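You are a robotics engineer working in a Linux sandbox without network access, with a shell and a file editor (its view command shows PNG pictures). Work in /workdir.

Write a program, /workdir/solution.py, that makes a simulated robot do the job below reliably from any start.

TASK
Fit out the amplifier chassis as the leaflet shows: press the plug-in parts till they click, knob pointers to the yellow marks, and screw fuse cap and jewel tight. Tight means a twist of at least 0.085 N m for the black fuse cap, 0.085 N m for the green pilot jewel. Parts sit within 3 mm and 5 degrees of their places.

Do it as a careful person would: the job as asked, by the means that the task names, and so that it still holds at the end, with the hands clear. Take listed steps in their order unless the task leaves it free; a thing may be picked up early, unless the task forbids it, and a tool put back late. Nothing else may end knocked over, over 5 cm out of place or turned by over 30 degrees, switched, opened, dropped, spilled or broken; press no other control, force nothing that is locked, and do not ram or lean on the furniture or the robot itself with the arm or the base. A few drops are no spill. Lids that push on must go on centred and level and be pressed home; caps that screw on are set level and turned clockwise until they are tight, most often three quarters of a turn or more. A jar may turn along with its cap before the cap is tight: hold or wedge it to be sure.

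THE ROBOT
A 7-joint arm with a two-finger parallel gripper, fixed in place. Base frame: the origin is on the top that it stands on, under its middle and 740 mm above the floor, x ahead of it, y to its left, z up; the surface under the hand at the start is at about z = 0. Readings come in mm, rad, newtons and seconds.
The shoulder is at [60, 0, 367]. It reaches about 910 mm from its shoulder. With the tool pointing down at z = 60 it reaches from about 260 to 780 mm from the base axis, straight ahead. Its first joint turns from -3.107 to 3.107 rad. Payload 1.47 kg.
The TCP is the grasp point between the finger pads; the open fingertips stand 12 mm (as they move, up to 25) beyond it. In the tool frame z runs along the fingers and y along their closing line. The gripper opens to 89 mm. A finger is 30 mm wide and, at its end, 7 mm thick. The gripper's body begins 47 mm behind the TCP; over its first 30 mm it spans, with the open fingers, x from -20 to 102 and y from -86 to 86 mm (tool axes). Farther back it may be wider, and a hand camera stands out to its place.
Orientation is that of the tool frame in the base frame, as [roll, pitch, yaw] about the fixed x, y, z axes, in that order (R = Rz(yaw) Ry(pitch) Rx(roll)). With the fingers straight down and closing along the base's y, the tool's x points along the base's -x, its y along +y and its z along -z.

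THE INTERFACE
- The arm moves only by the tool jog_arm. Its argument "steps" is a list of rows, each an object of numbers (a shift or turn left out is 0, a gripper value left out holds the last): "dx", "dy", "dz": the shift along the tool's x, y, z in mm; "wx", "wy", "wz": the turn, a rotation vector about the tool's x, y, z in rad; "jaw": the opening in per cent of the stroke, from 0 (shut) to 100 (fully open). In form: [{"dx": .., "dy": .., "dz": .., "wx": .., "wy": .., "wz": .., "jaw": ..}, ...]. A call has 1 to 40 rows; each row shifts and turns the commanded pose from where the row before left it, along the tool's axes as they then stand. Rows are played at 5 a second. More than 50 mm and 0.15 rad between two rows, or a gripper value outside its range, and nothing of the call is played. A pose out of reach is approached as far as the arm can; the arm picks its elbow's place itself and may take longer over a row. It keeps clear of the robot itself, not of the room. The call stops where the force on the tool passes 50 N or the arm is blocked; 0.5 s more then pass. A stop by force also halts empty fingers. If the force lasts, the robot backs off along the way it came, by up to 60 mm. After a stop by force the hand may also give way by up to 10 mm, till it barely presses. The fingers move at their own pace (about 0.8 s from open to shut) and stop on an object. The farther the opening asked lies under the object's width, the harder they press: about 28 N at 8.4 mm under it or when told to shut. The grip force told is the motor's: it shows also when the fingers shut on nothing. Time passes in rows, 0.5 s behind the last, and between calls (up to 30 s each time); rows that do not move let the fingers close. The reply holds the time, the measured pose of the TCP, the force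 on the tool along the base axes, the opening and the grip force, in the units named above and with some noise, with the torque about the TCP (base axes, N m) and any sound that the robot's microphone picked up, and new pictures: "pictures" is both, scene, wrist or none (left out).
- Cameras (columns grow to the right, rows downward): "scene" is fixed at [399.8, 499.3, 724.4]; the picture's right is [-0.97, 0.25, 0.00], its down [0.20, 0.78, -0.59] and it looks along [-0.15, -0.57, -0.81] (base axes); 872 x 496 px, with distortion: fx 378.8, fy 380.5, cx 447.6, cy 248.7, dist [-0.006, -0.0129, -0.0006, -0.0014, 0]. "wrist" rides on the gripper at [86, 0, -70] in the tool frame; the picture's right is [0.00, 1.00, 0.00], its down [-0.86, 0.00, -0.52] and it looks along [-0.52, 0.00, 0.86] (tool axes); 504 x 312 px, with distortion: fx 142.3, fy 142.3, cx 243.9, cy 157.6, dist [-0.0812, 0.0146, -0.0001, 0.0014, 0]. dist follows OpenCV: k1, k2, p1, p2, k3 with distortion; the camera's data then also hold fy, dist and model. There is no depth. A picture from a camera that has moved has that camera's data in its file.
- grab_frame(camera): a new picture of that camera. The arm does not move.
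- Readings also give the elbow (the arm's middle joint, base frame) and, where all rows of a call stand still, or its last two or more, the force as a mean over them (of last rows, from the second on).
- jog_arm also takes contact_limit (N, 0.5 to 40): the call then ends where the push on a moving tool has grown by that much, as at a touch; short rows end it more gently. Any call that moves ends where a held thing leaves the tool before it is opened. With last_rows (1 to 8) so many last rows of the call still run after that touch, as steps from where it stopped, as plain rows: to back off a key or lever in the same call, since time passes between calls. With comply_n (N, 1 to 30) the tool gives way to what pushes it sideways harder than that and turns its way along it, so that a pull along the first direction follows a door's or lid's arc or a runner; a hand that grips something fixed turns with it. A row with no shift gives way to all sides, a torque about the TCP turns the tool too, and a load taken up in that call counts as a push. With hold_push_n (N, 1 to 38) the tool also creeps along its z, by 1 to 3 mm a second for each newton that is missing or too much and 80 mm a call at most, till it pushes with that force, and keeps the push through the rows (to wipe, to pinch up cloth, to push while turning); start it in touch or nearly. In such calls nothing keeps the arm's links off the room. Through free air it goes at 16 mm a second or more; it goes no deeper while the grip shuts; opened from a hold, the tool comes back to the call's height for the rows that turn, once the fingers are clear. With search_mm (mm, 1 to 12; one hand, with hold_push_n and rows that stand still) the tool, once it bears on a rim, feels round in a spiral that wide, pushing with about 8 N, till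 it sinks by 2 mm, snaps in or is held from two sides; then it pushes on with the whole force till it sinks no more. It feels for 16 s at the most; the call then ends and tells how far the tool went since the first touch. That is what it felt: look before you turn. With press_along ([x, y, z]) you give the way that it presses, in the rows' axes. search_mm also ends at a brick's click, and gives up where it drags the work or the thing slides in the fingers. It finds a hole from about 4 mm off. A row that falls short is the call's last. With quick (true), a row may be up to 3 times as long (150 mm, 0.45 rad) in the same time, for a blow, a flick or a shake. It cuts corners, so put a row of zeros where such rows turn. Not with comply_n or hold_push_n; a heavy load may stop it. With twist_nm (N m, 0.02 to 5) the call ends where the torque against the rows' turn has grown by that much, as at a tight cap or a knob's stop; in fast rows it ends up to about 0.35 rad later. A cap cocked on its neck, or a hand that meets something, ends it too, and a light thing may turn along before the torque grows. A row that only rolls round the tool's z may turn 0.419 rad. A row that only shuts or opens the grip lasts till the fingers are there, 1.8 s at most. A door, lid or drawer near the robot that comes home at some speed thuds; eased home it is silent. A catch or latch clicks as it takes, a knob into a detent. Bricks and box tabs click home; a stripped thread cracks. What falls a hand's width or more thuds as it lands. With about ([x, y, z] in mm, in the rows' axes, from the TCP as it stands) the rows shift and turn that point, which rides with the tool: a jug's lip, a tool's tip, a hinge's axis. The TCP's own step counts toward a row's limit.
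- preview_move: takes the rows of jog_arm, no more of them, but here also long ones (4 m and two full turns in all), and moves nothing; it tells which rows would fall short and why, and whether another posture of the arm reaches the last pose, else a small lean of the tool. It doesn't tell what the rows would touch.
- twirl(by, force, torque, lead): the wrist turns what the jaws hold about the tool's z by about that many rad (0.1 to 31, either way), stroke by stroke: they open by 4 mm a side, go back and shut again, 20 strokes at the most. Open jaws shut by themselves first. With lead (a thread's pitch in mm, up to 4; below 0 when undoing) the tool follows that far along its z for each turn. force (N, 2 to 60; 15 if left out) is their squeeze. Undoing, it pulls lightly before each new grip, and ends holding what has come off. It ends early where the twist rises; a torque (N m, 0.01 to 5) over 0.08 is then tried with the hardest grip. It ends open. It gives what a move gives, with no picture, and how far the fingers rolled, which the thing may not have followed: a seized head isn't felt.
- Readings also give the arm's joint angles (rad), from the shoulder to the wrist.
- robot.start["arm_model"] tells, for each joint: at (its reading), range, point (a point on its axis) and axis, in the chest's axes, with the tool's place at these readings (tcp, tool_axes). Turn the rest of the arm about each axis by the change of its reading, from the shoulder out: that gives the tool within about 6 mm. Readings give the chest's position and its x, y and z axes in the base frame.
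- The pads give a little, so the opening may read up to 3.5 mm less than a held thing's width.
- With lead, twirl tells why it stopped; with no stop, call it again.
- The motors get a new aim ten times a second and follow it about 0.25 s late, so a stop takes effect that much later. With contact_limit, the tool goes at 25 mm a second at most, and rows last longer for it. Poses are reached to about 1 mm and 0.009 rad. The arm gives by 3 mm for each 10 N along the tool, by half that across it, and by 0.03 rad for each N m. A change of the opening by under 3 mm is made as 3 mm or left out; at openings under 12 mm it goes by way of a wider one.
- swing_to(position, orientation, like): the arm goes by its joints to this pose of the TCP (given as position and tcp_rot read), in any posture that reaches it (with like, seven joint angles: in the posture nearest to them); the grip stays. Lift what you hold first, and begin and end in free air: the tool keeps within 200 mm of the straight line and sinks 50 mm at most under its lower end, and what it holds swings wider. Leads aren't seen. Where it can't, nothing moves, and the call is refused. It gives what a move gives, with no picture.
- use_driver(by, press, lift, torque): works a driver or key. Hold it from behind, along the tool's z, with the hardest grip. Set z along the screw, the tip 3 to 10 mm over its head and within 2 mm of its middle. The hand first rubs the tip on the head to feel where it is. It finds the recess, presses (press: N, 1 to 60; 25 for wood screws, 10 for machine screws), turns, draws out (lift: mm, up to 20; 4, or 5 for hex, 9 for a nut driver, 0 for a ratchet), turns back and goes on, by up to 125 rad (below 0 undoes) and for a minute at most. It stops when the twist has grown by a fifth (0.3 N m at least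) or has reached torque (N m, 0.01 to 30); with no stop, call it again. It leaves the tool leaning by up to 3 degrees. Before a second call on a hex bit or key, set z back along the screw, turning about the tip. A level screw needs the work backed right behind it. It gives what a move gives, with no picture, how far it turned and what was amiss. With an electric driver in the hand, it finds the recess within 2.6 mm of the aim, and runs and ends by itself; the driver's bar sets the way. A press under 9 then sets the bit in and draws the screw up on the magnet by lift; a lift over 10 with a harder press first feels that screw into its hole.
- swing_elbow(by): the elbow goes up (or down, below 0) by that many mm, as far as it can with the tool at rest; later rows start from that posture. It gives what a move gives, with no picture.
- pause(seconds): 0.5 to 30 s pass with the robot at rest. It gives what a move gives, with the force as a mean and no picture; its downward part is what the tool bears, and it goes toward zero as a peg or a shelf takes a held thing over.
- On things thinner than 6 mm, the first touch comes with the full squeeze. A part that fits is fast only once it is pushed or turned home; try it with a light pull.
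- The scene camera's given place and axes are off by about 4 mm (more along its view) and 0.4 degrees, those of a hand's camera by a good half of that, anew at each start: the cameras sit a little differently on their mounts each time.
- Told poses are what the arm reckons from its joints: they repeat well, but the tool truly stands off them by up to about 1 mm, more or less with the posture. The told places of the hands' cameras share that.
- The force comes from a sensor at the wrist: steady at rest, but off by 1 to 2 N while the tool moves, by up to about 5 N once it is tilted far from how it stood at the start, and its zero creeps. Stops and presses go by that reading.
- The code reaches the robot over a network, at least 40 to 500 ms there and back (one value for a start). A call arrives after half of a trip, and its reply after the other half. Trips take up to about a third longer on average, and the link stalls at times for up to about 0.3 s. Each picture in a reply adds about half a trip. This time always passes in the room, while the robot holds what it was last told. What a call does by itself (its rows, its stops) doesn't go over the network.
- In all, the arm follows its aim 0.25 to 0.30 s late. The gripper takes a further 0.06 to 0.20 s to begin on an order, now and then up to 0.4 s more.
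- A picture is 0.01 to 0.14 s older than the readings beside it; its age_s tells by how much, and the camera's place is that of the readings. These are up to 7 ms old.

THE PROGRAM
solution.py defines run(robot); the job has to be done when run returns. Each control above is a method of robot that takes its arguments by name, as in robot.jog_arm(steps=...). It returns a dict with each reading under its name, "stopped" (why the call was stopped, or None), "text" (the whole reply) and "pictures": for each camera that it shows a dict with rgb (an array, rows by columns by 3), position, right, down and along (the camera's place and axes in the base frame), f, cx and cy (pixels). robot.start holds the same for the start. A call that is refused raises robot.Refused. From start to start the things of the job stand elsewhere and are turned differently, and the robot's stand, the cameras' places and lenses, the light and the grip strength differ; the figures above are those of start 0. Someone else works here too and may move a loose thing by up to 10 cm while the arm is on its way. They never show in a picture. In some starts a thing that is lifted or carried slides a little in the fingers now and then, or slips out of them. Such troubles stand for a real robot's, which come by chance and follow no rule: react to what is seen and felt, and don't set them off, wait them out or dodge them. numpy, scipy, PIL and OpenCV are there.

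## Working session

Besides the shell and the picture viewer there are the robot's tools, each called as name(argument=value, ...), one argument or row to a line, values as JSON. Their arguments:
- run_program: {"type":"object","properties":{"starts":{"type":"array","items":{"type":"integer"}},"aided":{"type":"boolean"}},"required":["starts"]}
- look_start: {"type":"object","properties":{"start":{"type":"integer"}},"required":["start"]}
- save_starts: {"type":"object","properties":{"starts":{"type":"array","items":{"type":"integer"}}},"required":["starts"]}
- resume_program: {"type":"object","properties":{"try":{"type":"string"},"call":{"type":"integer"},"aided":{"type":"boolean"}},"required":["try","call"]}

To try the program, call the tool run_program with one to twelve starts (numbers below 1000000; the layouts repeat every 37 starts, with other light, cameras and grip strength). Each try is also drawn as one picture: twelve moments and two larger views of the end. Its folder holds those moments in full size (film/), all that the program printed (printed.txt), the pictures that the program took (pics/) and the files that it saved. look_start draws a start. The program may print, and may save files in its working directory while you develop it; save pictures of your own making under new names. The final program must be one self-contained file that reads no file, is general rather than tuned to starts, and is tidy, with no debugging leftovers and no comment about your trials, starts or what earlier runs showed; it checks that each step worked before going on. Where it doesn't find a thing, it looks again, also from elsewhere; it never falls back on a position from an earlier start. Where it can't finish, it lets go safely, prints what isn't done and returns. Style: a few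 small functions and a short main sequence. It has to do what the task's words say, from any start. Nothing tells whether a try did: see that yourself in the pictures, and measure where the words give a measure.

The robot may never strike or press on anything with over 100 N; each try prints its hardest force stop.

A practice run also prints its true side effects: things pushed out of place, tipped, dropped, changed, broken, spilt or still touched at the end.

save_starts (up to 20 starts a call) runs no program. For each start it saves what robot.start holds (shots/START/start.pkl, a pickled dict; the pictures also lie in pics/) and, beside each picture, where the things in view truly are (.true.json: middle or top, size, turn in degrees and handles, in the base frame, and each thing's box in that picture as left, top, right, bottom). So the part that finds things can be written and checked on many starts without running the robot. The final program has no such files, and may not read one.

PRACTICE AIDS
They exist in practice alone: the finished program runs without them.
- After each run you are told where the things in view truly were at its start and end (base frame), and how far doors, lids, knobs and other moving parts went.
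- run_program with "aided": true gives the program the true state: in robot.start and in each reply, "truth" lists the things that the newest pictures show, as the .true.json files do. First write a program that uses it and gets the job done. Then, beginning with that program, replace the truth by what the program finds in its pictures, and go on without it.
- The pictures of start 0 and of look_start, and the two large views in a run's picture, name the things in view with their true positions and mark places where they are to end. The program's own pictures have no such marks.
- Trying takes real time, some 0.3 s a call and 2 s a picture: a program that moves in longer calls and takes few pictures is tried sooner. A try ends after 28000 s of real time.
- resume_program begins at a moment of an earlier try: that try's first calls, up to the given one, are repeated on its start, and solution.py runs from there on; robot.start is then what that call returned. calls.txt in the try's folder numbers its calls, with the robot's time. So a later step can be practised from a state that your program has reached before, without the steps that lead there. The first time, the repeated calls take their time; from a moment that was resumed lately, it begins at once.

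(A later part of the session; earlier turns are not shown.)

```bash
cd /workdir && cat src/a_geom.py src/b_arm.py
```

```text
import base64
import functools
import io
import itertools
import lzma
from types import SimpleNamespace

import cv2
import numpy as np
from numpy.lib.stride_tricks import sliding_window_view
from scipy.optimize import least_squares
from scipy.spatial.transform import Rotation
from scipy.special import softmax

# ---------------------------------------------------------------- geometry

UP, SKEW = np.array([0.0, 0.0, 1.0]), np.array([0.61, 0.53, 0.59])
CHANCE = np.random.default_rng(0)


def vec(*values):
    return np.array(values, float)


def norm(v):
    return np.sqrt(dot(v, v))


def dot(a, b):
    return np.einsum("...i,...i->...", a, b)


def unit(v):
    return v / np.maximum(norm(v), 1e-9)[..., None]


def wrap(angle):
    return (angle + np.pi) % (2 * np.pi) - np.pi


def heading(angle):
    """The level unit vector at this angle from the base's x."""
    return np.stack([np.cos(angle), np.sin(angle), np.zeros(np.shape(angle))], -1)


def turn(axis, angle):
    """Rotation matrices about x, y or z (axis 0, 1 or 2)."""
    j, k = (axis + 1) % 3, (axis + 2) % 3
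    R = np.zeros(np.shape(angle) + (3, 3))
    R[..., axis, axis] = 1
    R[..., j, j] = R[..., k, k] = np.cos(angle)
    R[..., k, j], R[..., j, k] = np.sin(angle), -np.sin(angle)
    return R


def frame(z, x):
    """Rotation matrices with this z axis and an x axis as near as can be to x."""
    z = unit(z)
    x = unit(x - z * dot(x, z)[..., None])
    return np.stack(np.broadcast_arrays(x, np.cross(z, x), z), -1)


def rotvec(R):
    return Rotation.from_matrix(R).as_rotvec()


def rotation(v):
    return Rotation.from_rotvec(v).as_matrix()


def angle_between(a, b):
    return np.arctan2(norm(np.cross(a, b)), dot(a, b))


def grid(*axes):
    """All combinations of the values, one column for each axis."""
    return np.stack(np.meshgrid(*axes, indexing="ij"), -1).reshape(-1, len(axes)).astype(float)


def climb(score, starts, spread, rounds=10, tries=24):
    """Moves each row of starts to where score is highest nearby. Gives the rows and their scores."""
    x, rng = starts, np.random.default_rng(0)
    for shrink in np.geomspace(1, 0.08, rounds):
        steps = shrink * spread * rng.normal(size=(len(x), tries // 2, x.shape[1]))
        trials = x[:, None] + np.concatenate([steps, -steps, 0 * steps[:, :1]], 1)
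        scores = score(trials)
        best = np.take_along_axis(trials, np.argsort(-scores)[:, :4, None], 1)
        x = vec(0.5, 0.25, 0.15, 0.1) @ best
    return x, score(x[:, None])[:, 0]


class Place:
    """A level frame on the table."""

    def __init__(self, x, y, yaw):
        self.pose, self.R = vec(x, y, yaw), turn(2, yaw)

    def at(self, *local):
        return self.put(vec(*local))

    def put(self, points):
        return vec(*self.pose[:2], 0) + points @ self.R.T

    def take(self, points):
        return (points - vec(*self.pose[:2], 0)) @ self.R

    def box(self, centre, half):
        return Box(self.at(*centre), half, self.R)


class Box:
    def __init__(self, centre, half, R=np.eye(3)):
        self.centre, self.half, self.R = np.asarray(centre, float), np.asarray(half, float), R

    def distance(self, points):
        d = np.abs((points - self.centre) @ self.R) - self.half
        return norm(np.maximum(d, 0)) + np.minimum(d.max(-1), 0)

    def hull(self):
        return self.centre + (grid(*[np.linspace(-1, 1, 9)] * 3) * self.half) @ self.R.T


class Cylinder:
    def __init__(self, foot, axis, length, radius):
        self.centre, self.axis = foot + axis * length / 2, axis
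        self.half = vec(radius, length / 2)

    def distance(self, points):
        offset = points - self.centre
        along = offset @ self.axis
        a = np.sqrt(np.maximum(dot(offset, offset) - along ** 2, 0)) - self.half[0]
        b = np.abs(along) - self.half[1]
        return np.hypot(np.maximum(a, 0), np.maximum(b, 0)) + np.minimum(np.maximum(a, b), 0)

    def hull(self):
        rim = self.half[0] * heading(np.arange(16) * np.pi / 8) @ frame(self.axis, SKEW).T
        return self.centre + np.concatenate([rim - self.half[1] * self.axis, rim + self.half[1] * self.axis])


def clearance(balls, solids, far=40.0):
    """Least gap between sets of balls (..., n, [x, y, z, radius]) and the solids."""
    points, radii = balls[..., :3].reshape(-1, *balls.shape[-2:-1], 3), balls[..., 3].reshape(-1, balls.shape[-2])
    gap = np.full(radii.shape[0], float(far))
    low, high, reach = points.min(0, initial=1e4), points.max(0, initial=-1e4), radii.max(0, initial=0) + far
    for solid in solids:
        near = norm(np.clip(solid.centre, low, high) - solid.centre) < norm(solid.half) + reach
        if near.any():
            gap = np.minimum(gap, (solid.distance(points[:, near]) - radii[:, near]).min(-1))
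    return gap.reshape(balls.shape[:-2])


def carried(balls, p, R):
    """Balls given in a frame, placed at the poses (p, R) of that frame."""
    points = p[..., None, :] + balls[:, :3] @ np.swapaxes(R, -1, -2)
    return np.concatenate([points, np.broadcast_to(balls[:, 3:], points.shape[:-1] + (1,))], -1)


# ---------------------------------------------------------------- the robot's shape and motion

SHOULDER = vec(60, 0, 367)
UPPER_ARM, FOREARM, WRIST = vec(52.5, 0, 293), vec(-77.5, 0, 342.5), vec(-76, 0, 247)
STAND = [Box((5, 40, 85), (135, 170, 15)), Cylinder(vec(0, 0, 0), UP, 70, 110),
         Cylinder(vec(60, 0, 100), UP, 12, 64), Cylinder(vec(60, 0, 100), UP, 190, 48)]
TABLE = Box((0, 0, -50), (2000, 2000, 50))
POSTS = [Cylinder(vec(-100, 170, 100), UP, 900, 35), Cylinder(vec(60, 0, 100), UP, 190, 62)]
JOINT_GIVE, TOOL_GIVE = 1e-6 * vec(0.7, 1.2, 1.5, 1.1, 1.0, 0.9, 1.2), 0.26  # rad for each N mm, mm for each N
FULL_OPENING = 88.9
NOTHING = np.zeros((0, 4))
PAD_WIDTH, PAD_LENGTH = 30.0, 37.0


def fingertip(opening):
    """How far the fingertips stand beyond the TCP."""
    return np.sqrt(55.0 ** 2 - (opening / 2 - 9) ** 2) - 30


@functools.cache
def hand_balls(opening):
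    """The gripper and its camera as balls in the tool frame."""
    y, z = opening / 2, fingertip(opening)
    finger = [grid(np.linspace(-11.5, 11.5, 5), [y + 3.5], z - 3.5 - vec(0, 6, 13, 21, 29, 37), [3.5]),
              grid([-4, 4], [y + 9.5], [z - 12], [4.5]), grid([-3, 3], [y + 12], [z - 21], [6]),
              grid([0], [y + 13], [z - 31], [9]), grid([-8, 8], [y + 11], [z - 47], [8]),
              grid([0], [y + 19], [z - 44], [9]), grid([0], [y + 26], [z - 59], [9]),
              grid([0], [0.75 * y + 46], [-40 - 0.72 * y], [11])]
    body = [grid([-7, 6, 19], np.linspace(-41, 41, 5), [-61], [13]), grid([3, 13], [-31, 0, 31], [-84], [23]),
            grid([-7, 13], [-31, 0, 31], [-106], [23]), grid([0], [-12, 12], [-135, -160], [40]),
            grid([-46], [-12, 12], [-97, -113], [16]), grid([93], [0], [-85], [20]),
            grid([66], [0], [-104], [12]), grid([0], [0], [-200, -240], [48])]
    finger = np.concatenate(finger)
    return np.concatenate([finger, finger * (1, -1, 1, 1)] + body)


def hand_clearance(opening, p, R, solids, far=40.0):
    """The gap between the hand and the solids at each of many poses."""
    return np.concatenate([clearance(carried(hand_balls(opening), p[i:i + 400], R[i:i + 400]), solids, far)
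                           for i in range(0, len(p) + 1, 400)])


def forward(q):
    """The tool's pose, and the arm's links as balls, at joint angles q."""
    R3 = turn(2, q[..., 0]) @ turn(1, q[..., 1]) @ turn(2, q[..., 2])
    R4 = R3 @ turn(1, q[..., 3])
    R6 = R4 @ turn(2, q[..., 4]) @ turn(1, q[..., 5])
    elbow = SHOULDER + R3 @ UPPER_ARM
    wrist = elbow + R4 @ FOREARM
    links = [carried(grid([0], [0], [-100], [62]), elbow, R3), carried(grid([0], [-45, 45], [0], [58]), elbow, R3),
             carried(grid([0], [0], [-260, -180, -100], [52]), wrist, R4),
             carried(grid([0], [-40, 40], [0], [50]), wrist, R6)]
    return wrist + R6 @ WRIST, R6 @ turn(2, q[..., 6] + np.pi), np.concatenate(links, -2)


def bearing(p):
    """The way in which points lie from the shoulder, as an angle from the base's x."""
    return np.arctan2(p[..., 1], p[..., 0] - SHOULDER[0])


def postures(p, R, limits, q7=np.linspace(-2.95, 2.95, 60)):
    """All joint angles that give this tool pose without winding the arm up, over a range of angles of the last joint."""
    R6 = R @ turn(2, -q7 - np.pi)
    span = p - R6 @ WRIST - SHOULDER
    d, l1, l2 = norm(span), norm(UPPER_ARM), norm(FOREARM)
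    sx, sz = dot(span, R6[..., 0]), dot(span, R6[..., 2])
    with np.errstate(invalid="ignore"):
        q4 = np.arccos((d * d - l1 * l1 - l2 * l2) / (2 * l1 * l2))
        q4 += np.arctan2(UPPER_ARM[0], UPPER_ARM[2]) - np.arctan2(FOREARM[0], FOREARM[2])
        span4 = FOREARM + turn(1, -q4) @ UPPER_ARM
        spread = np.arccos(span4[:, 2] / np.hypot(sx, sz))
    found = []
    for side in (1, -1):
        q6 = wrap(-np.arctan2(sx, sz) - side * spread)
        R5 = R6 @ turn(1, -q6)
        q5 = wrap(np.arctan2(0, span4[:, 0]) - np.arctan2(dot(span, R5[..., 1]), dot(span, R5[..., 0])))
        R3 = R5 @ turn(2, -q5) @ turn(1, -q4)
        q1, q3 = np.arctan2(R3[:, 1, 2], R3[:, 0, 2]), np.arctan2(R3[:, 2, 1], -R3[:, 2, 0])
        q2 = np.arccos(np.clip(R3[:, 2, 2], -1, 1))
        found += [np.stack([q1, q2, q3, q4, q5, q6, q7], 1),
                  np.stack([wrap(q1 + np.pi), -q2, wrap(q3 + np.pi), q4, q5, q6, q7], 1)]
    q = np.concatenate(found)
    winding = np.abs(q[:, 0] + q[:, 2] - bearing(p))
    return q[((q > limits[0] + 0.06) & (q < limits[1] - 0.06)).all(1) & (winding < 2.5)]


def jacobian(q):
    """How the tool's place (in units of 300 mm) and turn follow from the joints."""
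    p, R, _ = forward(np.concatenate([q[..., None, :], q[..., None, :] + 1e-4 * np.eye(7)], -2))
    W = R[..., 1:, :, :] @ np.swapaxes(R[..., :1, :, :], -1, -2)
    spin = np.stack([W[..., 2, 1], W[..., 0, 2], W[..., 1, 0]], -1)
    return np.swapaxes(np.concatenate([(p[..., 1:, :] - p[..., :1, :]) / 300, spin], -1), -1, -2) / 1e-4


def row(shift, spin):
    return dict(zip(("dx", "dy", "dz", "wx", "wy", "wz"), map(float, [*shift, *spin])))


class Trouble(Exception):
    """A step did not go as planned."""


class Arm:
    def __init__(self, robot):
        self.robot = robot
        self.limits = np.array(robot.start["arm_model"]["range"]).T
        self.load, self.bias, self.barred = NOTHING, np.zeros(6), []
        self.clicked = self.bumped = False
        self.note(robot.start)

    def note(self, reply):
        self.reply, self.q = reply, vec(*reply["joint angles"])
        self.p, self.R = vec(*reply["position"]), Rotation.from_euler("xyz", reply["tcp_rot"]).as_matrix()
        self.opening, self.wrench = reply["opening"], np.r_[reply["contact_force"], reply["ft_torque"]]
        self.force, self.torque = np.split(self.wrench - self.bias, 2)
        self.clicked |= "snap" in reply.get("heard", "")
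        self.bumped |= "passed its limit" in (reply["stopped"] or "")
        if "out of reach" in reply.get("text", ""):
            self.barred.append((self.p, self.R))
        return reply

    def jog(self, rows, **options):
        try:
            return self.note(self.robot.jog_arm(steps=rows, **options))
        except self.robot.Refused as refusal:
            raise Trouble(f"a move was refused ({refusal})")

    def line(self, p, R=None, step=30.0, rest=0, **options):
        """Moves the tool straight to a pose, by step mm a row, and rests there for some rows."""
        R = self.R if R is None else R
        spin = rotvec(self.R.T @ R)
        n = int(np.clip(np.ceil(max(norm(p - self.p) / step, norm(spin) / 0.12)), 1, 40 - rest))
        rows = [row((p - self.p) / n @ self.R @ rotation(spin * i / n), spin / n) for i in range(n)]
        return self.jog(rows + [{}] * rest, **options)

    def go(self, p, R=None, step=30.0, tolerance=2, **options):
        """Moves the tool straight to a pose in free air and checks that it got there."""
        for _ in range(2):
            if self.line(p, R, step, rest=1, **options)["stopped"]:
                raise Trouble(f"the arm {self.reply['stopped']}")
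            if norm(self.p - p) < tolerance:
                return
        raise Trouble("the arm fell short")

    def bear(self, force, p, R):
        """Pushes straight down with about this force while the tool stays over the pose (p, R).
        The joints give under a load, and not only upward, so their aim is set against that."""
        J = jacobian(self.q) * vec(300, 300, 300, 1, 1, 1)[:, None]
        excess = self.force * (UP if force and self.opening < 2.5 else 1) - force * UP
        aim = ((J * JOINT_GIVE) @ J[:3].T + TOOL_GIVE * np.eye(6, 3)) @ excess
        aim += 0.7 * np.r_[(p - self.p) * (1, 1, 0), rotvec(R @ self.R.T)]
        return self.jog([row(aim[:3] @ self.R, aim[3:] @ self.R), {}, {}])

    def pushing(self, force):
        """The options of a call that keeps a downward push."""
        return dict(hold_push_n=force, press_along=(-UP @ self.R).tolist())

    def roll(self, angle, centre, step, rest=0, **options):
        """Turns the tool about the upright through centre, by step rad a row, and rests for some rows."""
        count, pivot = int(np.ceil(abs(angle) / step)), (centre - self.p) * (1, 1, 0) @ self.R
        return self.jog([row(0 * UP, UP @ self.R * angle / count)] * count + [{}] * rest, about=pivot.tolist(), **options)

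    def ease(self):
        """Takes a push off."""
        for _ in range(3):
            if norm(self.force) > 3:
                self.bear(0, self.p, self.R)

    def tare(self):
        """Takes the force and torque that show now, with nothing touched, for zero."""
        self.bias, self.force, self.torque = self.wrench, np.zeros(3), np.zeros(3)

    def twist(self, centre):
        """The torque on the tool about the upright through centre."""
        return self.torque[2] + np.cross(self.p - centre, self.force)[2] / 1000

    def jaws(self, opening):
        return self.jog([{"jaw": float(np.clip(100 * opening / FULL_OPENING, 0, 100))}])

    def body_clearance(self, q, solids, opening):
        """Gaps of the hand with its load, and of the links, to the solids and to the robot itself."""
        p, R, links = forward(q)
        hand = carried(np.concatenate([hand_balls(opening)[::2], hand_balls(opening)[-40:], self.load]), p, R)
        bulge = SHOULDER + (turn(2, q[..., :1]) @ vec(0, 30, -95))
        to_shoulder = (np.minimum(norm(hand[..., :3] - SHOULDER) - 103, norm(hand[..., :3] - bulge) - 124)
                       - hand[..., 3]).min(-1)
        to_forearm = (norm(hand[..., -40:, None, :3] - links[..., None, :5, :3])
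                      - hand[..., -40:, None, 3] - links[..., None, :5, 3]).min((-1, -2))
        own = np.minimum(np.minimum(to_shoulder, to_forearm), clearance(hand, STAND + POSTS))
        return clearance(hand, solids + [TABLE]), np.minimum(clearance(links, solids + STAND + POSTS[:1] + [TABLE]), own + 15)

    def posture_for(self, poses, solids, opening):
        """Joint angles at the first pose from which the arm can run through the others, and their cost."""
        path = [postures(*poses[0], self.limits)]
        if not len(path[0]) or any(norm(p - at) < 40 and norm(R - axes).max() < 0.3
                                   for p, R in poses for at, axes in self.barred):
            return None, np.inf
        cost = np.zeros(len(path[0]))
        for p, R in poses[1:]:
            nearby = postures(p, R, self.limits)
            if not len(nearby):
                return None, np.inf
            jump = norm(path[-1][:, None] - nearby)
            path.append(nearby[jump.argmin(1)])
            cost += jump.min(1) ** 2 + 10 * (jump.min(1) > 1.0)
        path = np.array(path)
        margin = np.minimum(path - self.limits[0], self.limits[1] - path).min((0, 2))
        weakest = np.linalg.svd(jacobian(path), compute_uv=False)[..., -1].min(0)
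        gap = self.body_clearance(path, solids, opening)[1].min(0)
        elbow = forward(path)[2][..., 1:3, 2].mean((0, 2))
        cost += 4 * np.maximum(0.4 - margin, 0) + 20 * np.maximum(0.15 - weakest, 0) + (660 - elbow) / 200
        cost += (40 - gap) / 30 + 10 * (gap < 15)
        cost = np.where(cost < 9, cost + 0.12 * np.abs(path[0] - self.q).sum(1), np.inf)
        return (path[0, cost.argmin()], cost.min()) if cost.min() < np.inf else (None, np.inf)

    def passable(self, a, b, ends, solids):
        """Whether straight moves of the joints from a to b touch nothing and keep the hand downward and near its line.
        Next to the ends of the way the room may be as tight as it is there."""
        t = np.linspace(0, 1, 6 + int(5 * norm(b - a).max(initial=0)))[:, None]
        q = a[:, None] + t * (b - a)[:, None]
        p, R, _ = forward(q)
        upturn = R[..., 2, 2].max(1) - R[:, [0, -1], 2, 2].max(1)
        stray = norm(p - p[:, :1] - t * (p[:, -1:] - p[:, :1])).max(1)
        sink = p[:, [0, -1], 2].min(1) - p[..., 2].min(1)
        free = (stray < 170) & (sink < 40) & (upturn < 0.25) & (R[..., 2, 2].max(1) < -0.1)
        free &= (np.abs(bearing(p)).max(1) < 2.6) & (p[..., 2].max(1) < 650)
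        if free.any():
            hand, links = self.body_clearance(q[free], solids, self.opening)
            hand_room, link_room = (gap.min() - 1 for gap in self.body_clearance(ends, solids, self.opening))
            away = 40 * norm(q[free, :, None] - ends).min(-1)
            free[free] = ((hand > np.minimum(25, np.clip(hand_room, 0, 9) + away)) & (links > min(link_room, 25))).all(1)
        return free

    def route(self, goal, solids):
        """Joint waypoints to the goal along which nothing is touched; none if there is no such way.
        Trees of free moves grow from both ends until they meet."""
        ends = np.array([self.q, goal])
        trees, fresh = [[[self.q]], [[goal]]], [[self.q]]
        for count, spread in enumerate(np.geomspace(0.15, 1.6, 40)):
            tree = trees[1 - count % 2]
            tips, new = (np.reshape([way[-1] for way in ways], (-1, 7)) for ways in (tree, fresh))
            nearest = norm(new[:, None] - tips).argmin(1)
            joined = [fresh[i] + tree[nearest[i]][::-1] for i in np.flatnonzero(self.passable(new, tips[nearest], ends, solids))]
            if joined:
                way = np.array(min(joined, key=lambda way: norm(np.diff(way, axis=0)).sum()))
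                return self.shortened(way[::-1] if count % 2 else way, solids)
            aims = self.q + CHANCE.random((60, 1)) * (goal - self.q) + spread * CHANCE.normal(size=(60, 7))
            aims = np.clip(aims, *(self.limits + [[0.1], [-0.1]]))
            nearest = norm(aims[:, None] - tips).argmin(1)
            steps = aims - tips[nearest]
            aims = tips[nearest] + unit(steps) * np.minimum(norm(steps), CHANCE.uniform(0.3, 1.5, 60))[:, None]
            fresh = [tree[nearest[i]] + [aims[i]] for i in np.flatnonzero(self.passable(tips[nearest], aims, ends, solids))]
            tree += fresh
        return []

    def shortened(self, way, solids):
        """The waypoints after the first that a way can't do without."""
        kept = [0]
        while (i := kept[-1]) < len(way) - 1:
            free = self.passable(way[i] + 0 * way[i + 1:], way[i + 1:], way[[0, -1]], solids)
            kept.append(i + 1 + np.flatnonzero(free).max(initial=0))
        return list(way[kept[1:]])

    def leg(self, q, splits=3):
        """Goes straight by the joints to a posture, in pieces if it is refused as a whole. Tells whether it did."""
        p, R, _ = forward(q)
        try:
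            self.note(self.robot.swing_to(position=p.tolist(), like=q.tolist(),
                                          orientation=Rotation.from_matrix(R).as_euler("xyz").tolist()))
        except self.robot.Refused:
            return splits > 0 and self.leg((self.q + q) / 2, splits - 1) and self.leg(q, splits - 1)
        if self.reply["stopped"]:
            raise Trouble(f"the arm {self.reply['stopped']}")
        return True

    def retreat(self):
        """Lifts the hand out of close quarters, to where it is easily turned."""
        outward = (self.p - SHOULDER) * (1, 1, 0)
        self.line(self.p + 60 * UP, step=15, contact_limit=10)
        self.line(vec(*self.p[:2], 340) + unit(outward) * (np.clip(norm(outward), 330, 600) - norm(outward)))

    def swing(self, goal, solids):
        """Goes to a posture, round the solids. Tells whether it did."""
        for _ in range(3):
            way = self.route(goal, solids)
            if way and all(map(self.leg, way)):
                return True
            if self.p[2] < 320:
                self.retreat()
            elif not way:
                break
        return False
```

```bash
cd /workdir && cat src/h_plan.py src/i_shop.py
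```

```text
# ---------------------------------------------------------------- choosing holds

TRANSIT = 235.0
LEANS = 0, -7, 7, -14, 14, -22, 22, -30, 30
ROLLS = np.arange(24) * np.pi / 12


class Hold(SimpleNamespace):
    """Poses p, R of the tool in the frame of a part of some kind whose foot is at the origin and whose axis is z.
    width is what the jaws will find, opening theirs on the way in, and risk tells how poor each hold is.
    When it is put down, the part is let go at some tilt with its foot at the height rest, and settles to its attitude."""
    attitude = tilt = rest = 0

    def __getitem__(self, index):
        return Hold(**{name: value[index] if np.ndim(value) else value for name, value in vars(self).items()})

    def on(self, foot, axes):
        """The tool's poses for a part with this foot and these axes."""
        return foot + dot(axes, self.p[..., None, :]), axes @ self.R

    def load(self):
        """The held part as balls in the tool frame."""
        return carried(Part(self.kind, UP * self.kind.length / 2).balls(), -self.p @ self.R, self.R.T)

    def descent(self, p):
        """The points by which the TCP comes down to p: one in easy reach over everything, one right above p, and p."""
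        outward = (p - SHOULDER) * (1, 1, 0)
        easier = np.clip(np.clip(norm(outward), 190, 680) - norm(outward), -80, 50)
        return p + UP * (TRANSIT - p[..., 2:]) + unit(outward) * easier[..., None], p + self.kind.rise * UP, p

    def gap(self, p, R, solids):
        """Clearance of the hand at these poses, shut or open, and on its way down to them."""
        shape, p, R = p.shape[:-1], p.reshape(-1, 3), R.reshape(-1, 3, 3)
        gap, (top, above, _) = np.full(len(p), 12.0), self.descent(p)
        path = [p, p + 15 * UP, above, above + (top - above) / 4, above + (top - above) / 2]
        for opening, at in [(self.opening, at) for at in path] + [(round(np.min(self.width)), p)]:
            live = gap > -2
            gap[live] = np.minimum(gap[live], hand_clearance(opening, at[live], R[live], solids + [TABLE], 12))
        return gap.reshape(shape)

    def reach(self, arm, p, R, solids, further=()):
        """The posture in which to begin the way down to a pose and on through further ones, and its cost."""
        return arm.posture_for([(at, R) for at in self.descent(p)] + list(further), solids, self.opening)

    def centred(self, part, p, R, solids):
        """A tight pose shifted and turned a little to where the fingers have most room, and their clearance."""
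        def room(x):
            at, turned = p + x * (1, 1, 0), turn(2, x[..., 2]) @ R
            own = hand_clearance(self.opening, at, turned, part.solids())
            return np.minimum(self.gap(at, turned, solids), own + 1) - 0.15 * norm(x * (1, 1, 20))

        x = climb(room, np.zeros((1, 3)), vec(1.2, 1.2, 0.04), 8, 20)[0][0]
        p, R = p + x * (1, 1, 0), turn(2, x[2]) @ R
        return p, R, self.gap(p, R, solids)

    def clear_of_part(self):
        own = Part(self.kind, UP * self.kind.length / 2).solids()
        return self[hand_clearance(self.opening, self.p, self.R, own) > 2]


def holds_across(kind, leans, shifts, heights, margin):
    """Holds that close across the part's axis. The fingers lean from it, with the camera on the upper side if
    the lean is positive, and their tips stand at a shift from it and a height over the foot."""
    lean, shift, height = grid(np.radians(leans), shifts, heights).T
    tips, R = np.c_[shift, 0 * shift, height], turn(1, np.pi + lean)
    levels = np.arange(0.25, kind.length, 0.5)
    radii = np.interp(levels, *kind.corners.T)
    points = np.outer(levels, UP) + vec(0, 0.55, -0.55)[:, None, None] * np.outer(radii, (1, 0, 0))
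    x, z = (np.float32(np.tensordot(axis, points, (1, 2)) - dot(tips, axis)[:, None, None]) for axis in (R[..., 0], R[..., 2]))
    inset = np.minimum(PAD_WIDTH / 2 - np.abs(x), np.minimum(-z, z + PAD_LENGTH))
    widest = (((inset > -2) * np.float32(radii)).max(2) * vec(1, 0.83, 0.83)).max(1)
    touch = (inset[:, 0] > 1.5) & (radii > widest[:, None] - 0.9)
    risk = 12 / (touch.sum(1) + 4) + 0.25 * np.maximum(8 - (inset[:, 0] * touch).max(1), 0) + 0.13 * (12 - margin)
    risk += 0.015 * np.abs(touch @ (levels - kind.length / 2)) / np.maximum(touch.sum(1), 1)
    holds = Hold(kind=kind, opening=2 * kind.radius + margin, p=tips - fingertip(2 * widest)[:, None] * R[:, :, 2], R=R,
                 width=2 * widest, risk=risk, shift=shift, height=height)
    return holds[touch.any(1) & (widest > 0.72 * kind.radius)].clear_of_part()


def holds_endwise(kind, margin):
    """Holds from end to end, askew by up to 24 degrees."""
    ends = kind.corners[[1, -2], 1]
    flip, skew, shift, depth = grid([0, np.pi], np.radians(np.arange(-24, 25, 4)), np.arange(-8, 9, 2),
                                    np.arange(4 - 0.8 * ends.min(), kind.radius, 3)).T
    R = frame(vec(-1, 0, 0), vec(0, 1, 0)) @ turn(2, flip + skew)
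    width = kind.length * np.cos(skew) + ends.sum() * np.abs(np.sin(skew))
    p = UP * kind.length / 2 + shift[:, None] * R[:, :, 0] + (depth - fingertip(width))[:, None] * R[:, :, 2]
    inset = np.minimum(depth + 0.8 * ends.min(), PAD_WIDTH / 2 - np.abs(shift) - kind.length / 2 * np.abs(np.sin(skew)))
    risk = 1 + 0.25 * np.maximum(8 - inset, 0) + 2 * np.abs(skew) + 0.1 * (14 - margin)
    holds = Hold(kind=kind, opening=min(kind.length + margin, FULL_OPENING), p=p, R=R, width=width, risk=risk)
    return holds[(inset > 1.5) & (width < holds.opening - 5)]


@functools.cache
def fitting_holds(kind, lean):
    """Sets of holds from above, or with this lean, in which a part can be fitted."""
    sets = [holds_across(kind, [lean], np.arange(-7.5, 8, 2.5), kind.grip + vec(0, 2, 4, 6), margin) for margin in (12, 6)]
    for holds in sets:
        holds.risk += 0.12 * np.abs(holds.shift) + 0.1 * (holds.height - kind.grip)
    return sets


@functools.cache
def moving_holds(kind, attitude):
    """Sets of holds in which a part can be put down with its axis at this angle: upright, lying or upside down."""
    leans = np.outer([1, -1], [0, 15, 25, 33, 40, 47, 54, 62, 75, 90, 105, 120, 130, 140, 150, 165, 180]).ravel()
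    lying = attitude == kind.tilt
    sets = [holds_across(kind, leans, np.arange(-12.5, 13, 2.5), np.linspace(-4, kind.length + 4, 15), margin)
            for margin in (12, 6)] + [holds_endwise(kind, margin) for margin in (14, 8) if lying]
    slack = 0.35 if lying else max(np.arctan2(kind.corners[[1, -2], 1][int(attitude > 0)], kind.length / 2) - 0.38, 0)
    for holds in (sets := [holds for holds in sets if len(holds.p)]):
        options = []
        for off in slack * np.linspace(-1, 1, 9):
            for tilt in [attitude + off, -attitude - off][:1 + lying]:
                axes = turn(1, tilt)
                foot = UP * (kind.drop(axes[:, 2]) - axes[2, 2] * kind.length / 2)
                p, R = holds.on(foot, axes)
                gap = hand_clearance(holds.opening, p, R, [TABLE])
                fall = np.clip(2.5 - gap, 0, 12 * slack)
                risk = strain(R, gap + fall + 1) / 2 + 0.3 * fall + 1.5 * abs(off)
                options.append([risk, 0 * fall + tilt, foot[2] + fall])
        options = np.array(options)
        risk, holds.tilt, holds.rest = np.take_along_axis(options, options[:, :1].argmin(0)[None], 0)[0]
        holds.risk, holds.attitude = holds.risk + risk, attitude
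    return [holds[holds.risk < 5] for holds in sets if (holds.risk < 5).any()]


def strain(R, gap):
    """How risky a pose of the hand is, by its tilt and its clearance."""
    return np.where((gap > 1.2) & (R[..., 2, 2] < -0.33), 1.5 * (1 + R[..., 2, 2]) ** 2 + 4 / (np.maximum(gap, 0) + 0.5), np.inf)


def pickups(arm, part, sets, solids, whim):
    """Yields ways to take a part where it is, about the safest first: risk, hold and the tool's pose."""
    axes, found = frame(part.axis, UP + SKEW / 1000) @ turn(2, ROLLS), []
    for holds in sets:
        p, R = holds.on(part.at(0), axes[:, None])
        rolls, index = np.nonzero((R[..., 2, 2] < -0.33) & (np.abs(R[..., 2, 1]) < 0.3))
        p, R = p[rolls, index], R[rolls, index]
        gap = holds.gap(p, R, solids)
        risk = holds.risk[index] + strain(R, np.maximum(gap, 1.3)) + np.maximum(1.3 - gap, 0) + 8 * np.abs(R[:, 2, 1])
        risk[gap < (1.2 if part.axis[2] > 0.9 else -2)] = np.inf
        found += [(risk[i], holds[index[i]], p[i], R[i], gap[i])
                  for i in thinned(R.reshape(-1, 9), -risk, 0.15, 30) if risk[i] < 9]
    for risk, hold, p, R, gap in sorted(found, key=lambda way: way[0] + whim()):
        if gap < 3 and part.axis[2] < 0.9 and hold.reach(arm, p, R, solids)[1] < np.inf:
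            p, R, gap = hold.centred(part, p, R, solids)
        if gap > 1.2 and hold.reach(arm, p, R, solids)[1] < np.inf:
            yield risk, hold, p, R


def placements(arm, hold, feet, axes, solids):
    """Of some poses of a held part, the indices of those that the hand can give it, best first."""
    p, R = hold.on(feet, axes)
    risk = strain(R, hold.gap(p, R, solids))
    for i in np.flatnonzero(risk < np.inf):
        risk[i] += hold.reach(arm, p[i], R[i], solids)[1] / 3
    return [i for i in risk.argsort() if risk[i] < np.inf]


def set_downs(arm, hold, spots, solids):
    """Yields, for each spot where it can be done, the part as it will rest there, and the tool's pose."""
    kind, axes = hold.kind, turn(2, ROLLS[::2]) @ turn(1, hold.tilt)
    for spot in spots:
        feet = spot + UP * hold.rest - axes[..., 2] * (1, 1, 0) * kind.length / 2
        for i in placements(arm, hold, feet, axes, solids)[:1]:
            axis = unit(axes[i, :, 2] * (1, 1, 0)) * np.sin(hold.attitude) + UP * np.cos(hold.attitude)
            yield Part(kind, spot + UP * kind.drop(axis), axis), *hold.on(feet[i], axes[i])


def plan_move(arm, part, attitude, spots, solids, whim):
    """The safest way to put a part down at a free spot in some attitude; if lying, so that it can be stood up next.
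    Gives the risk, the hold, the tool's poses for taking and for putting down, and the part as it will be."""
    for risk, hold, *take in itertools.islice(pickups(arm, part, moving_holds(part.kind, attitude), solids, whim), 5):
        for goal, *put in itertools.islice(set_downs(arm, hold, spots, solids), 3):
            sequel = plan_move(arm, goal, 0, spots, solids, whim)[0] if attitude == part.kind.tilt else 0
            if sequel < np.inf:
                return max(risk, sequel), hold, take, put, goal
    return (np.inf,)


def plan_fit(arm, part, foot, solids, whim):
    """The safest way to take an upright part such that it can be set with its foot at this point:
    the hold and the tool's pose, or None."""
    for lean in LEANS:
        sets = []
        for holds in fitting_holds(part.kind, lean):
            p, R = holds.on(foot, turn(2, ROLLS[:, None]))
            risk = strain(R, holds.gap(p, R, solids))
            for row, i in enumerate(risk.argmin(1)):
                if risk[row, i] < np.inf and holds.reach(arm, p[row, i], R[row, i], solids)[0] is None:
                    risk[row] = np.inf
            best = np.sort(risk, 0)[:4]
            sets.append(Hold(**vars(holds) | {"risk": holds.risk + np.minimum(best, best[0] + 2).mean(0)}))
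        for _, hold, *take in itertools.islice(pickups(arm, part, sets, solids, whim), 4):
            if placements(arm, hold, foot, turn(2, ROLLS), solids):
                return hold, take
    return None


def plan_stroke(arm, kind, foot, angle, solids, whim):
    """How to turn a part in its socket by this angle, or by as much of it as there is room for: the hold,
    the posture in which to come down, the tool's pose at the beginning, and the angle."""
    ways = []
    for lean, share in itertools.product(LEANS, (1, 0.6, 0.35, 0.2, 0.1)):
        cost = 0.05 * abs(lean) + 1 / share
        if any(way[0] < cost + 4 for way in ways):
            continue
        axes = turn(2, ROLLS[:, None] + np.linspace(0, share * angle, 5))
        holds = fitting_holds(kind, lean)[0]
        holds = holds[np.argsort(holds.risk + 0.2 * np.abs(holds.shift))[:12]]
        p, R = holds.on(foot, axes[:, :, None])
        risk = holds.risk + strain(R, holds.gap(p, R, solids)).max(1)
        for row, i in enumerate(risk.argmin(1)):
            if risk[row, i] < risk.min() + 1.5:
                start, *further = zip(p[row, :, i], R[row, :, i])
                q, effort = holds[i].reach(arm, *start, solids, further)
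                if q is not None:
                    ways.append((cost + risk[row, i] + effort / 3 + whim(), holds[i], q, *start, share * angle))
    if not ways:
        raise Trouble(f"there is no room to turn the {kind.name}")
    return min(ways, key=lambda way: way[0])[1:]

# ---------------------------------------------------------------- knowing where things are

AIRSPACE = Box((0, 0, 55), (2000, 2000, 55))
DOUBTFUL, SURE = 0.08, 0.22


def patch_round(centre, radius):
    points = grid(*[np.arange(-radius, radius + 1, 5)] * 2, [0])
    return centre * (1, 1, 0) + points[norm(points) <= radius]


class Scene:
    """What is known of the table, and the looking that keeps it true."""

    def __init__(self, arm):
        self.arm, self.mount = arm, np.zeros(6)
        self.first = View(arm.robot.start["pictures"]["wrist"])
        self.camera_p, self.camera_R = (self.first.told_p - arm.p) @ arm.R, arm.R.T @ self.first.told_R
        self.mask(self.first)
        self.bench, self.loose, self.fitted = None, [], []
        self.stale, self.vain_views, self.stray = True, [], 0

    def solids(self, *but):
        parts = [part for part in self.loose + self.fitted if part not in but]
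        return self.bench.solids + self.bench.sockets + STAND + [solid for part in parts for solid in part.solids()]

    def mask(self, view):
        arm = self.arm
        view.hide(carried(np.r_[hand_balls(arm.opening), arm.load], arm.p, arm.R))
        view.clear[int(view.project(arm.p + arm.R @ vec(31, 0, -48))[1]):] = 0
        for solid in STAND:
            view.clear[view.outline(solid.hull(), 2)] = 0
        return view

    def snap(self):
        return self.mask(View(self.arm.robot.grab_frame(camera="wrist")["pictures"]["wrist"], self.mount))

    def look(self, sights, solids, facing=None):
        """A view from the first of the sights (camera's place, target) that the arm can get to, or None.
        facing is about the way in which the top of the picture has to point."""
        arm = self.arm
        for camera, target in sights:
            R = frame(target - camera, heading(ROLLS[::2])) @ turn(1, np.radians(16))
            p = camera - R @ self.camera_p
            free = (hand_clearance(arm.opening, p, R, solids) > 8) & (R[:, 2, 2] < -0.2)
            free &= facing is None or R[:, :, 0] @ facing > 0.75
            ways = [arm.posture_for([pose], solids, arm.opening) for pose in zip(p[free], R[free])]
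            for q, cost in sorted(ways, key=lambda way: way[1])[:2]:
                if q is not None and arm.swing(q, solids):
                    return self.snap()
        return None

    def look_down(self, camera, target, solids, facing=None):
        """A view from this place or, failing that, from one beside it."""
        offsets = grid([0, -70, 70, -140, 140], [0, -70, 70, -140, 140], [0])
        return self.look([(camera + offset, target) for offset in sorted(offsets, key=norm)[:21]], solids, facing)

    def chassis_guesses(self):
        """Yields rough places of the chassis, the known one first, each with the views that gave it."""
        if self.bench:
            yield self.bench.chassis, []
        high = [self.first]
        for x, y in (330, 80), (330, -200), (250, 330), (450, 50):
            high += filter(None, [self.look_down(vec(x, y, 430), vec(x + 5, y, 0), [AIRSPACE])])
            if chassis := rough_chassis(high):
                yield chassis, high[1:]

    def find_chassis(self):
        """The chassis' place, the views that gave it and what to keep clear of.
        The views also tell how the camera sits on its mount."""
        for chassis, views in self.chassis_guesses():
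            solids = [AIRSPACE, chassis.box((0, 330, 140), (260, 160, 140)),
                      chassis.box((0, 0, 0), (190, 100, 155 if self.fitted else 130))]
            views += filter(None, [self.look_down(chassis.at(x, 0, 260 if self.fitted else 235), chassis.at(0.9 * x, 0, DECK),
                                                  solids, chassis.R @ heading(np.radians(facing)))
                                   for x, facing in ((-110, 90), (-70, -90), (40, 0), (90, 90))])
            chassis, marks = fit_chassis(views, chassis, (9, 4, 2.5), calibrate=not self.bench)
            if marks > (8 if self.bench else 15):
                self.mount = views[0].mount
                return chassis, views, solids
        raise Trouble("the chassis is not to be found")

    def survey(self, kinds):
        """Looks over the whole table for the bench and for loose parts of these kinds, each time from other places."""
        self.arm.jaws(FULL_OPENING)
        chassis, views, solids = self.find_chassis()
        for side, (x, y) in itertools.product((1, -1), ((130, 140), (300, 160), (460, 140), (460, -90), (340, 10), (230, -110))):
            x, y = vec(x, y) + CHANCE.uniform(-self.stray, self.stray, 2)
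            target = chassis.at(side * (51 + 0.85 * x), 3 + 0.85 * y, 0)
            views += filter(None, [self.look_down(chassis.at(side * x, y, 240), target, solids)])
        self.stray = 35
        before, self.bench, self.stale = self.bench, Bench(views, chassis), False
        for part in self.fitted:
            part.middle = chassis.put(before.chassis.take(part.middle))
        search = Search(views + self.vain_views[-8:], self.bench, self.fitted)
        area = chassis.put(grid(np.arange(-620, 620, 5), np.arange(-280, 300, 5), [0]))
        self.loose = [part for kind in KINDS if kind in kinds
                      for part in search.find(kind, kinds.count(kind), area) if part.sureness > 0]

    def close_views(self, part):
        """Two views of a part from opposite sides: from its ends if it lies."""
        lying, solids, views = abs(part.axis[2]) < 0.8, self.solids(part), []
        outward = part.axis if lying else part.middle - SHOULDER
        azimuth = np.arctan2(outward[1], outward[0]) + (0 if lying else np.pi / 2) + CHANCE.uniform(-0.2, 0.2)
        swerve, rise, distance = grid(np.radians([0, 25, -25, 50, -50, 80, -80]), np.radians([48, 62, 78]), [165, 215]).T
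        order = np.argsort(np.abs(swerve) + rise + distance / 120)
        for side in (0, np.pi):
            sights = np.cos(rise)[:, None] * heading(azimuth + side + swerve) + np.outer(np.sin(rise), UP)
            rays = part.middle + sights[:, None] * np.arange(15, 160, 8.0)[:, None]
            seen = clearance(np.dstack([rays, 0 * rays[..., 0]]), solids) > 4
            cameras = part.middle + sights * distance[:, None]
            views += filter(None, [self.look([(cameras[i], part.middle) for i in sorted(order, key=lambda i: not seen[i])],
                                             solids + [AIRSPACE])])
        return views

    def examine(self, guess):
        """Looks closely at a loose part and its neighbours. Gives the part as it is now, which may be elsewhere."""
        self.arm.jaws(FULL_OPENING)
        for _ in range(3):
            views = self.close_views(guess)
            if not views:
                raise Trouble(f"the camera can't get at the {guess.kind.name}")
            self.loose.remove(guess)
            search = Search(views, self.bench, self.fitted + self.loose)
            found = search.find(guess.kind, 1, patch_round(guess.middle, 25))
            if not found or found[0].sureness < SURE:
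                search = Search(views, self.bench, self.fitted + self.loose)
                found = search.find(guess.kind, 1, patch_round(guess.middle, 140))
            if not found or found[0].sureness < DOUBTFUL:
                self.stale, self.vain_views = True, self.vain_views + views
                raise Trouble(f"the {guess.kind.name} is not where it was seen")
            part = found[0]
            steady = norm(part.middle - guess.middle) < 20 and abs(part.axis @ guess.axis) > 0.7
            self.loose.append(guess := part)
            if steady:
                self.vain_views = []
                self.refresh_neighbours(part, views)
                return part
        raise Trouble(f"the {guess.kind.name} can't be made out")

    def refresh_neighbours(self, part, views):
        for i, other in enumerate(self.loose):
            if other is not part and clearance(other.balls(), part.solids(), 99) < 40:
                search = Search(views, self.bench, [known for known in self.fitted + self.loose if known is not other])
                found = search.find(other.kind, 1, patch_round(other.middle, 15))
                if found and found[0].sureness > SURE:
                    self.loose[i] = found[0]

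    def shows(self, view, part):
        """Whether a picture agrees with a part's place, as far as it shows it."""
        return Search([view], self.bench).rate(Part(part.kind, part.middle, part.axis)).sureness > -0.25

    def pointer(self, view, top):
        """The angle by which the knob with this top has to turn to point at its mark."""
        light = view.rgb.sum(-1, dtype=np.float32)

        def darkness(lines):
            along, across = heading(lines[..., 0]), heading(lines[..., 0] + np.pi / 2)
            points = (top + lines[..., 1:] * across)[..., None, :] + np.linspace(1.2, 9.3, 17)[:, None] * along[..., None, :]
            left, line, right = (view.pick(light, points + offset * across[..., None, :]) for offset in (-1.7, 0, 1.7))
            return (1 - line / np.maximum(np.minimum(left, right), 1)).clip(-0.2).mean(-1) * (1 - 0.02 * lines[..., 1] ** 2)

        lines = grid(np.radians(np.arange(0, 360, 3)), np.arange(-2.5, 2.6, 0.25))
        best, contrast = climb(darkness, lines[[darkness(lines).argmax()]], vec(0.04, 0.2))
        if contrast[0] < 0.1:
            raise Trouble("the knob's pointer doesn't show")
        return wrap(self.bench.chassis.pose[2] + np.pi / 2 - best[0, 0])
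```

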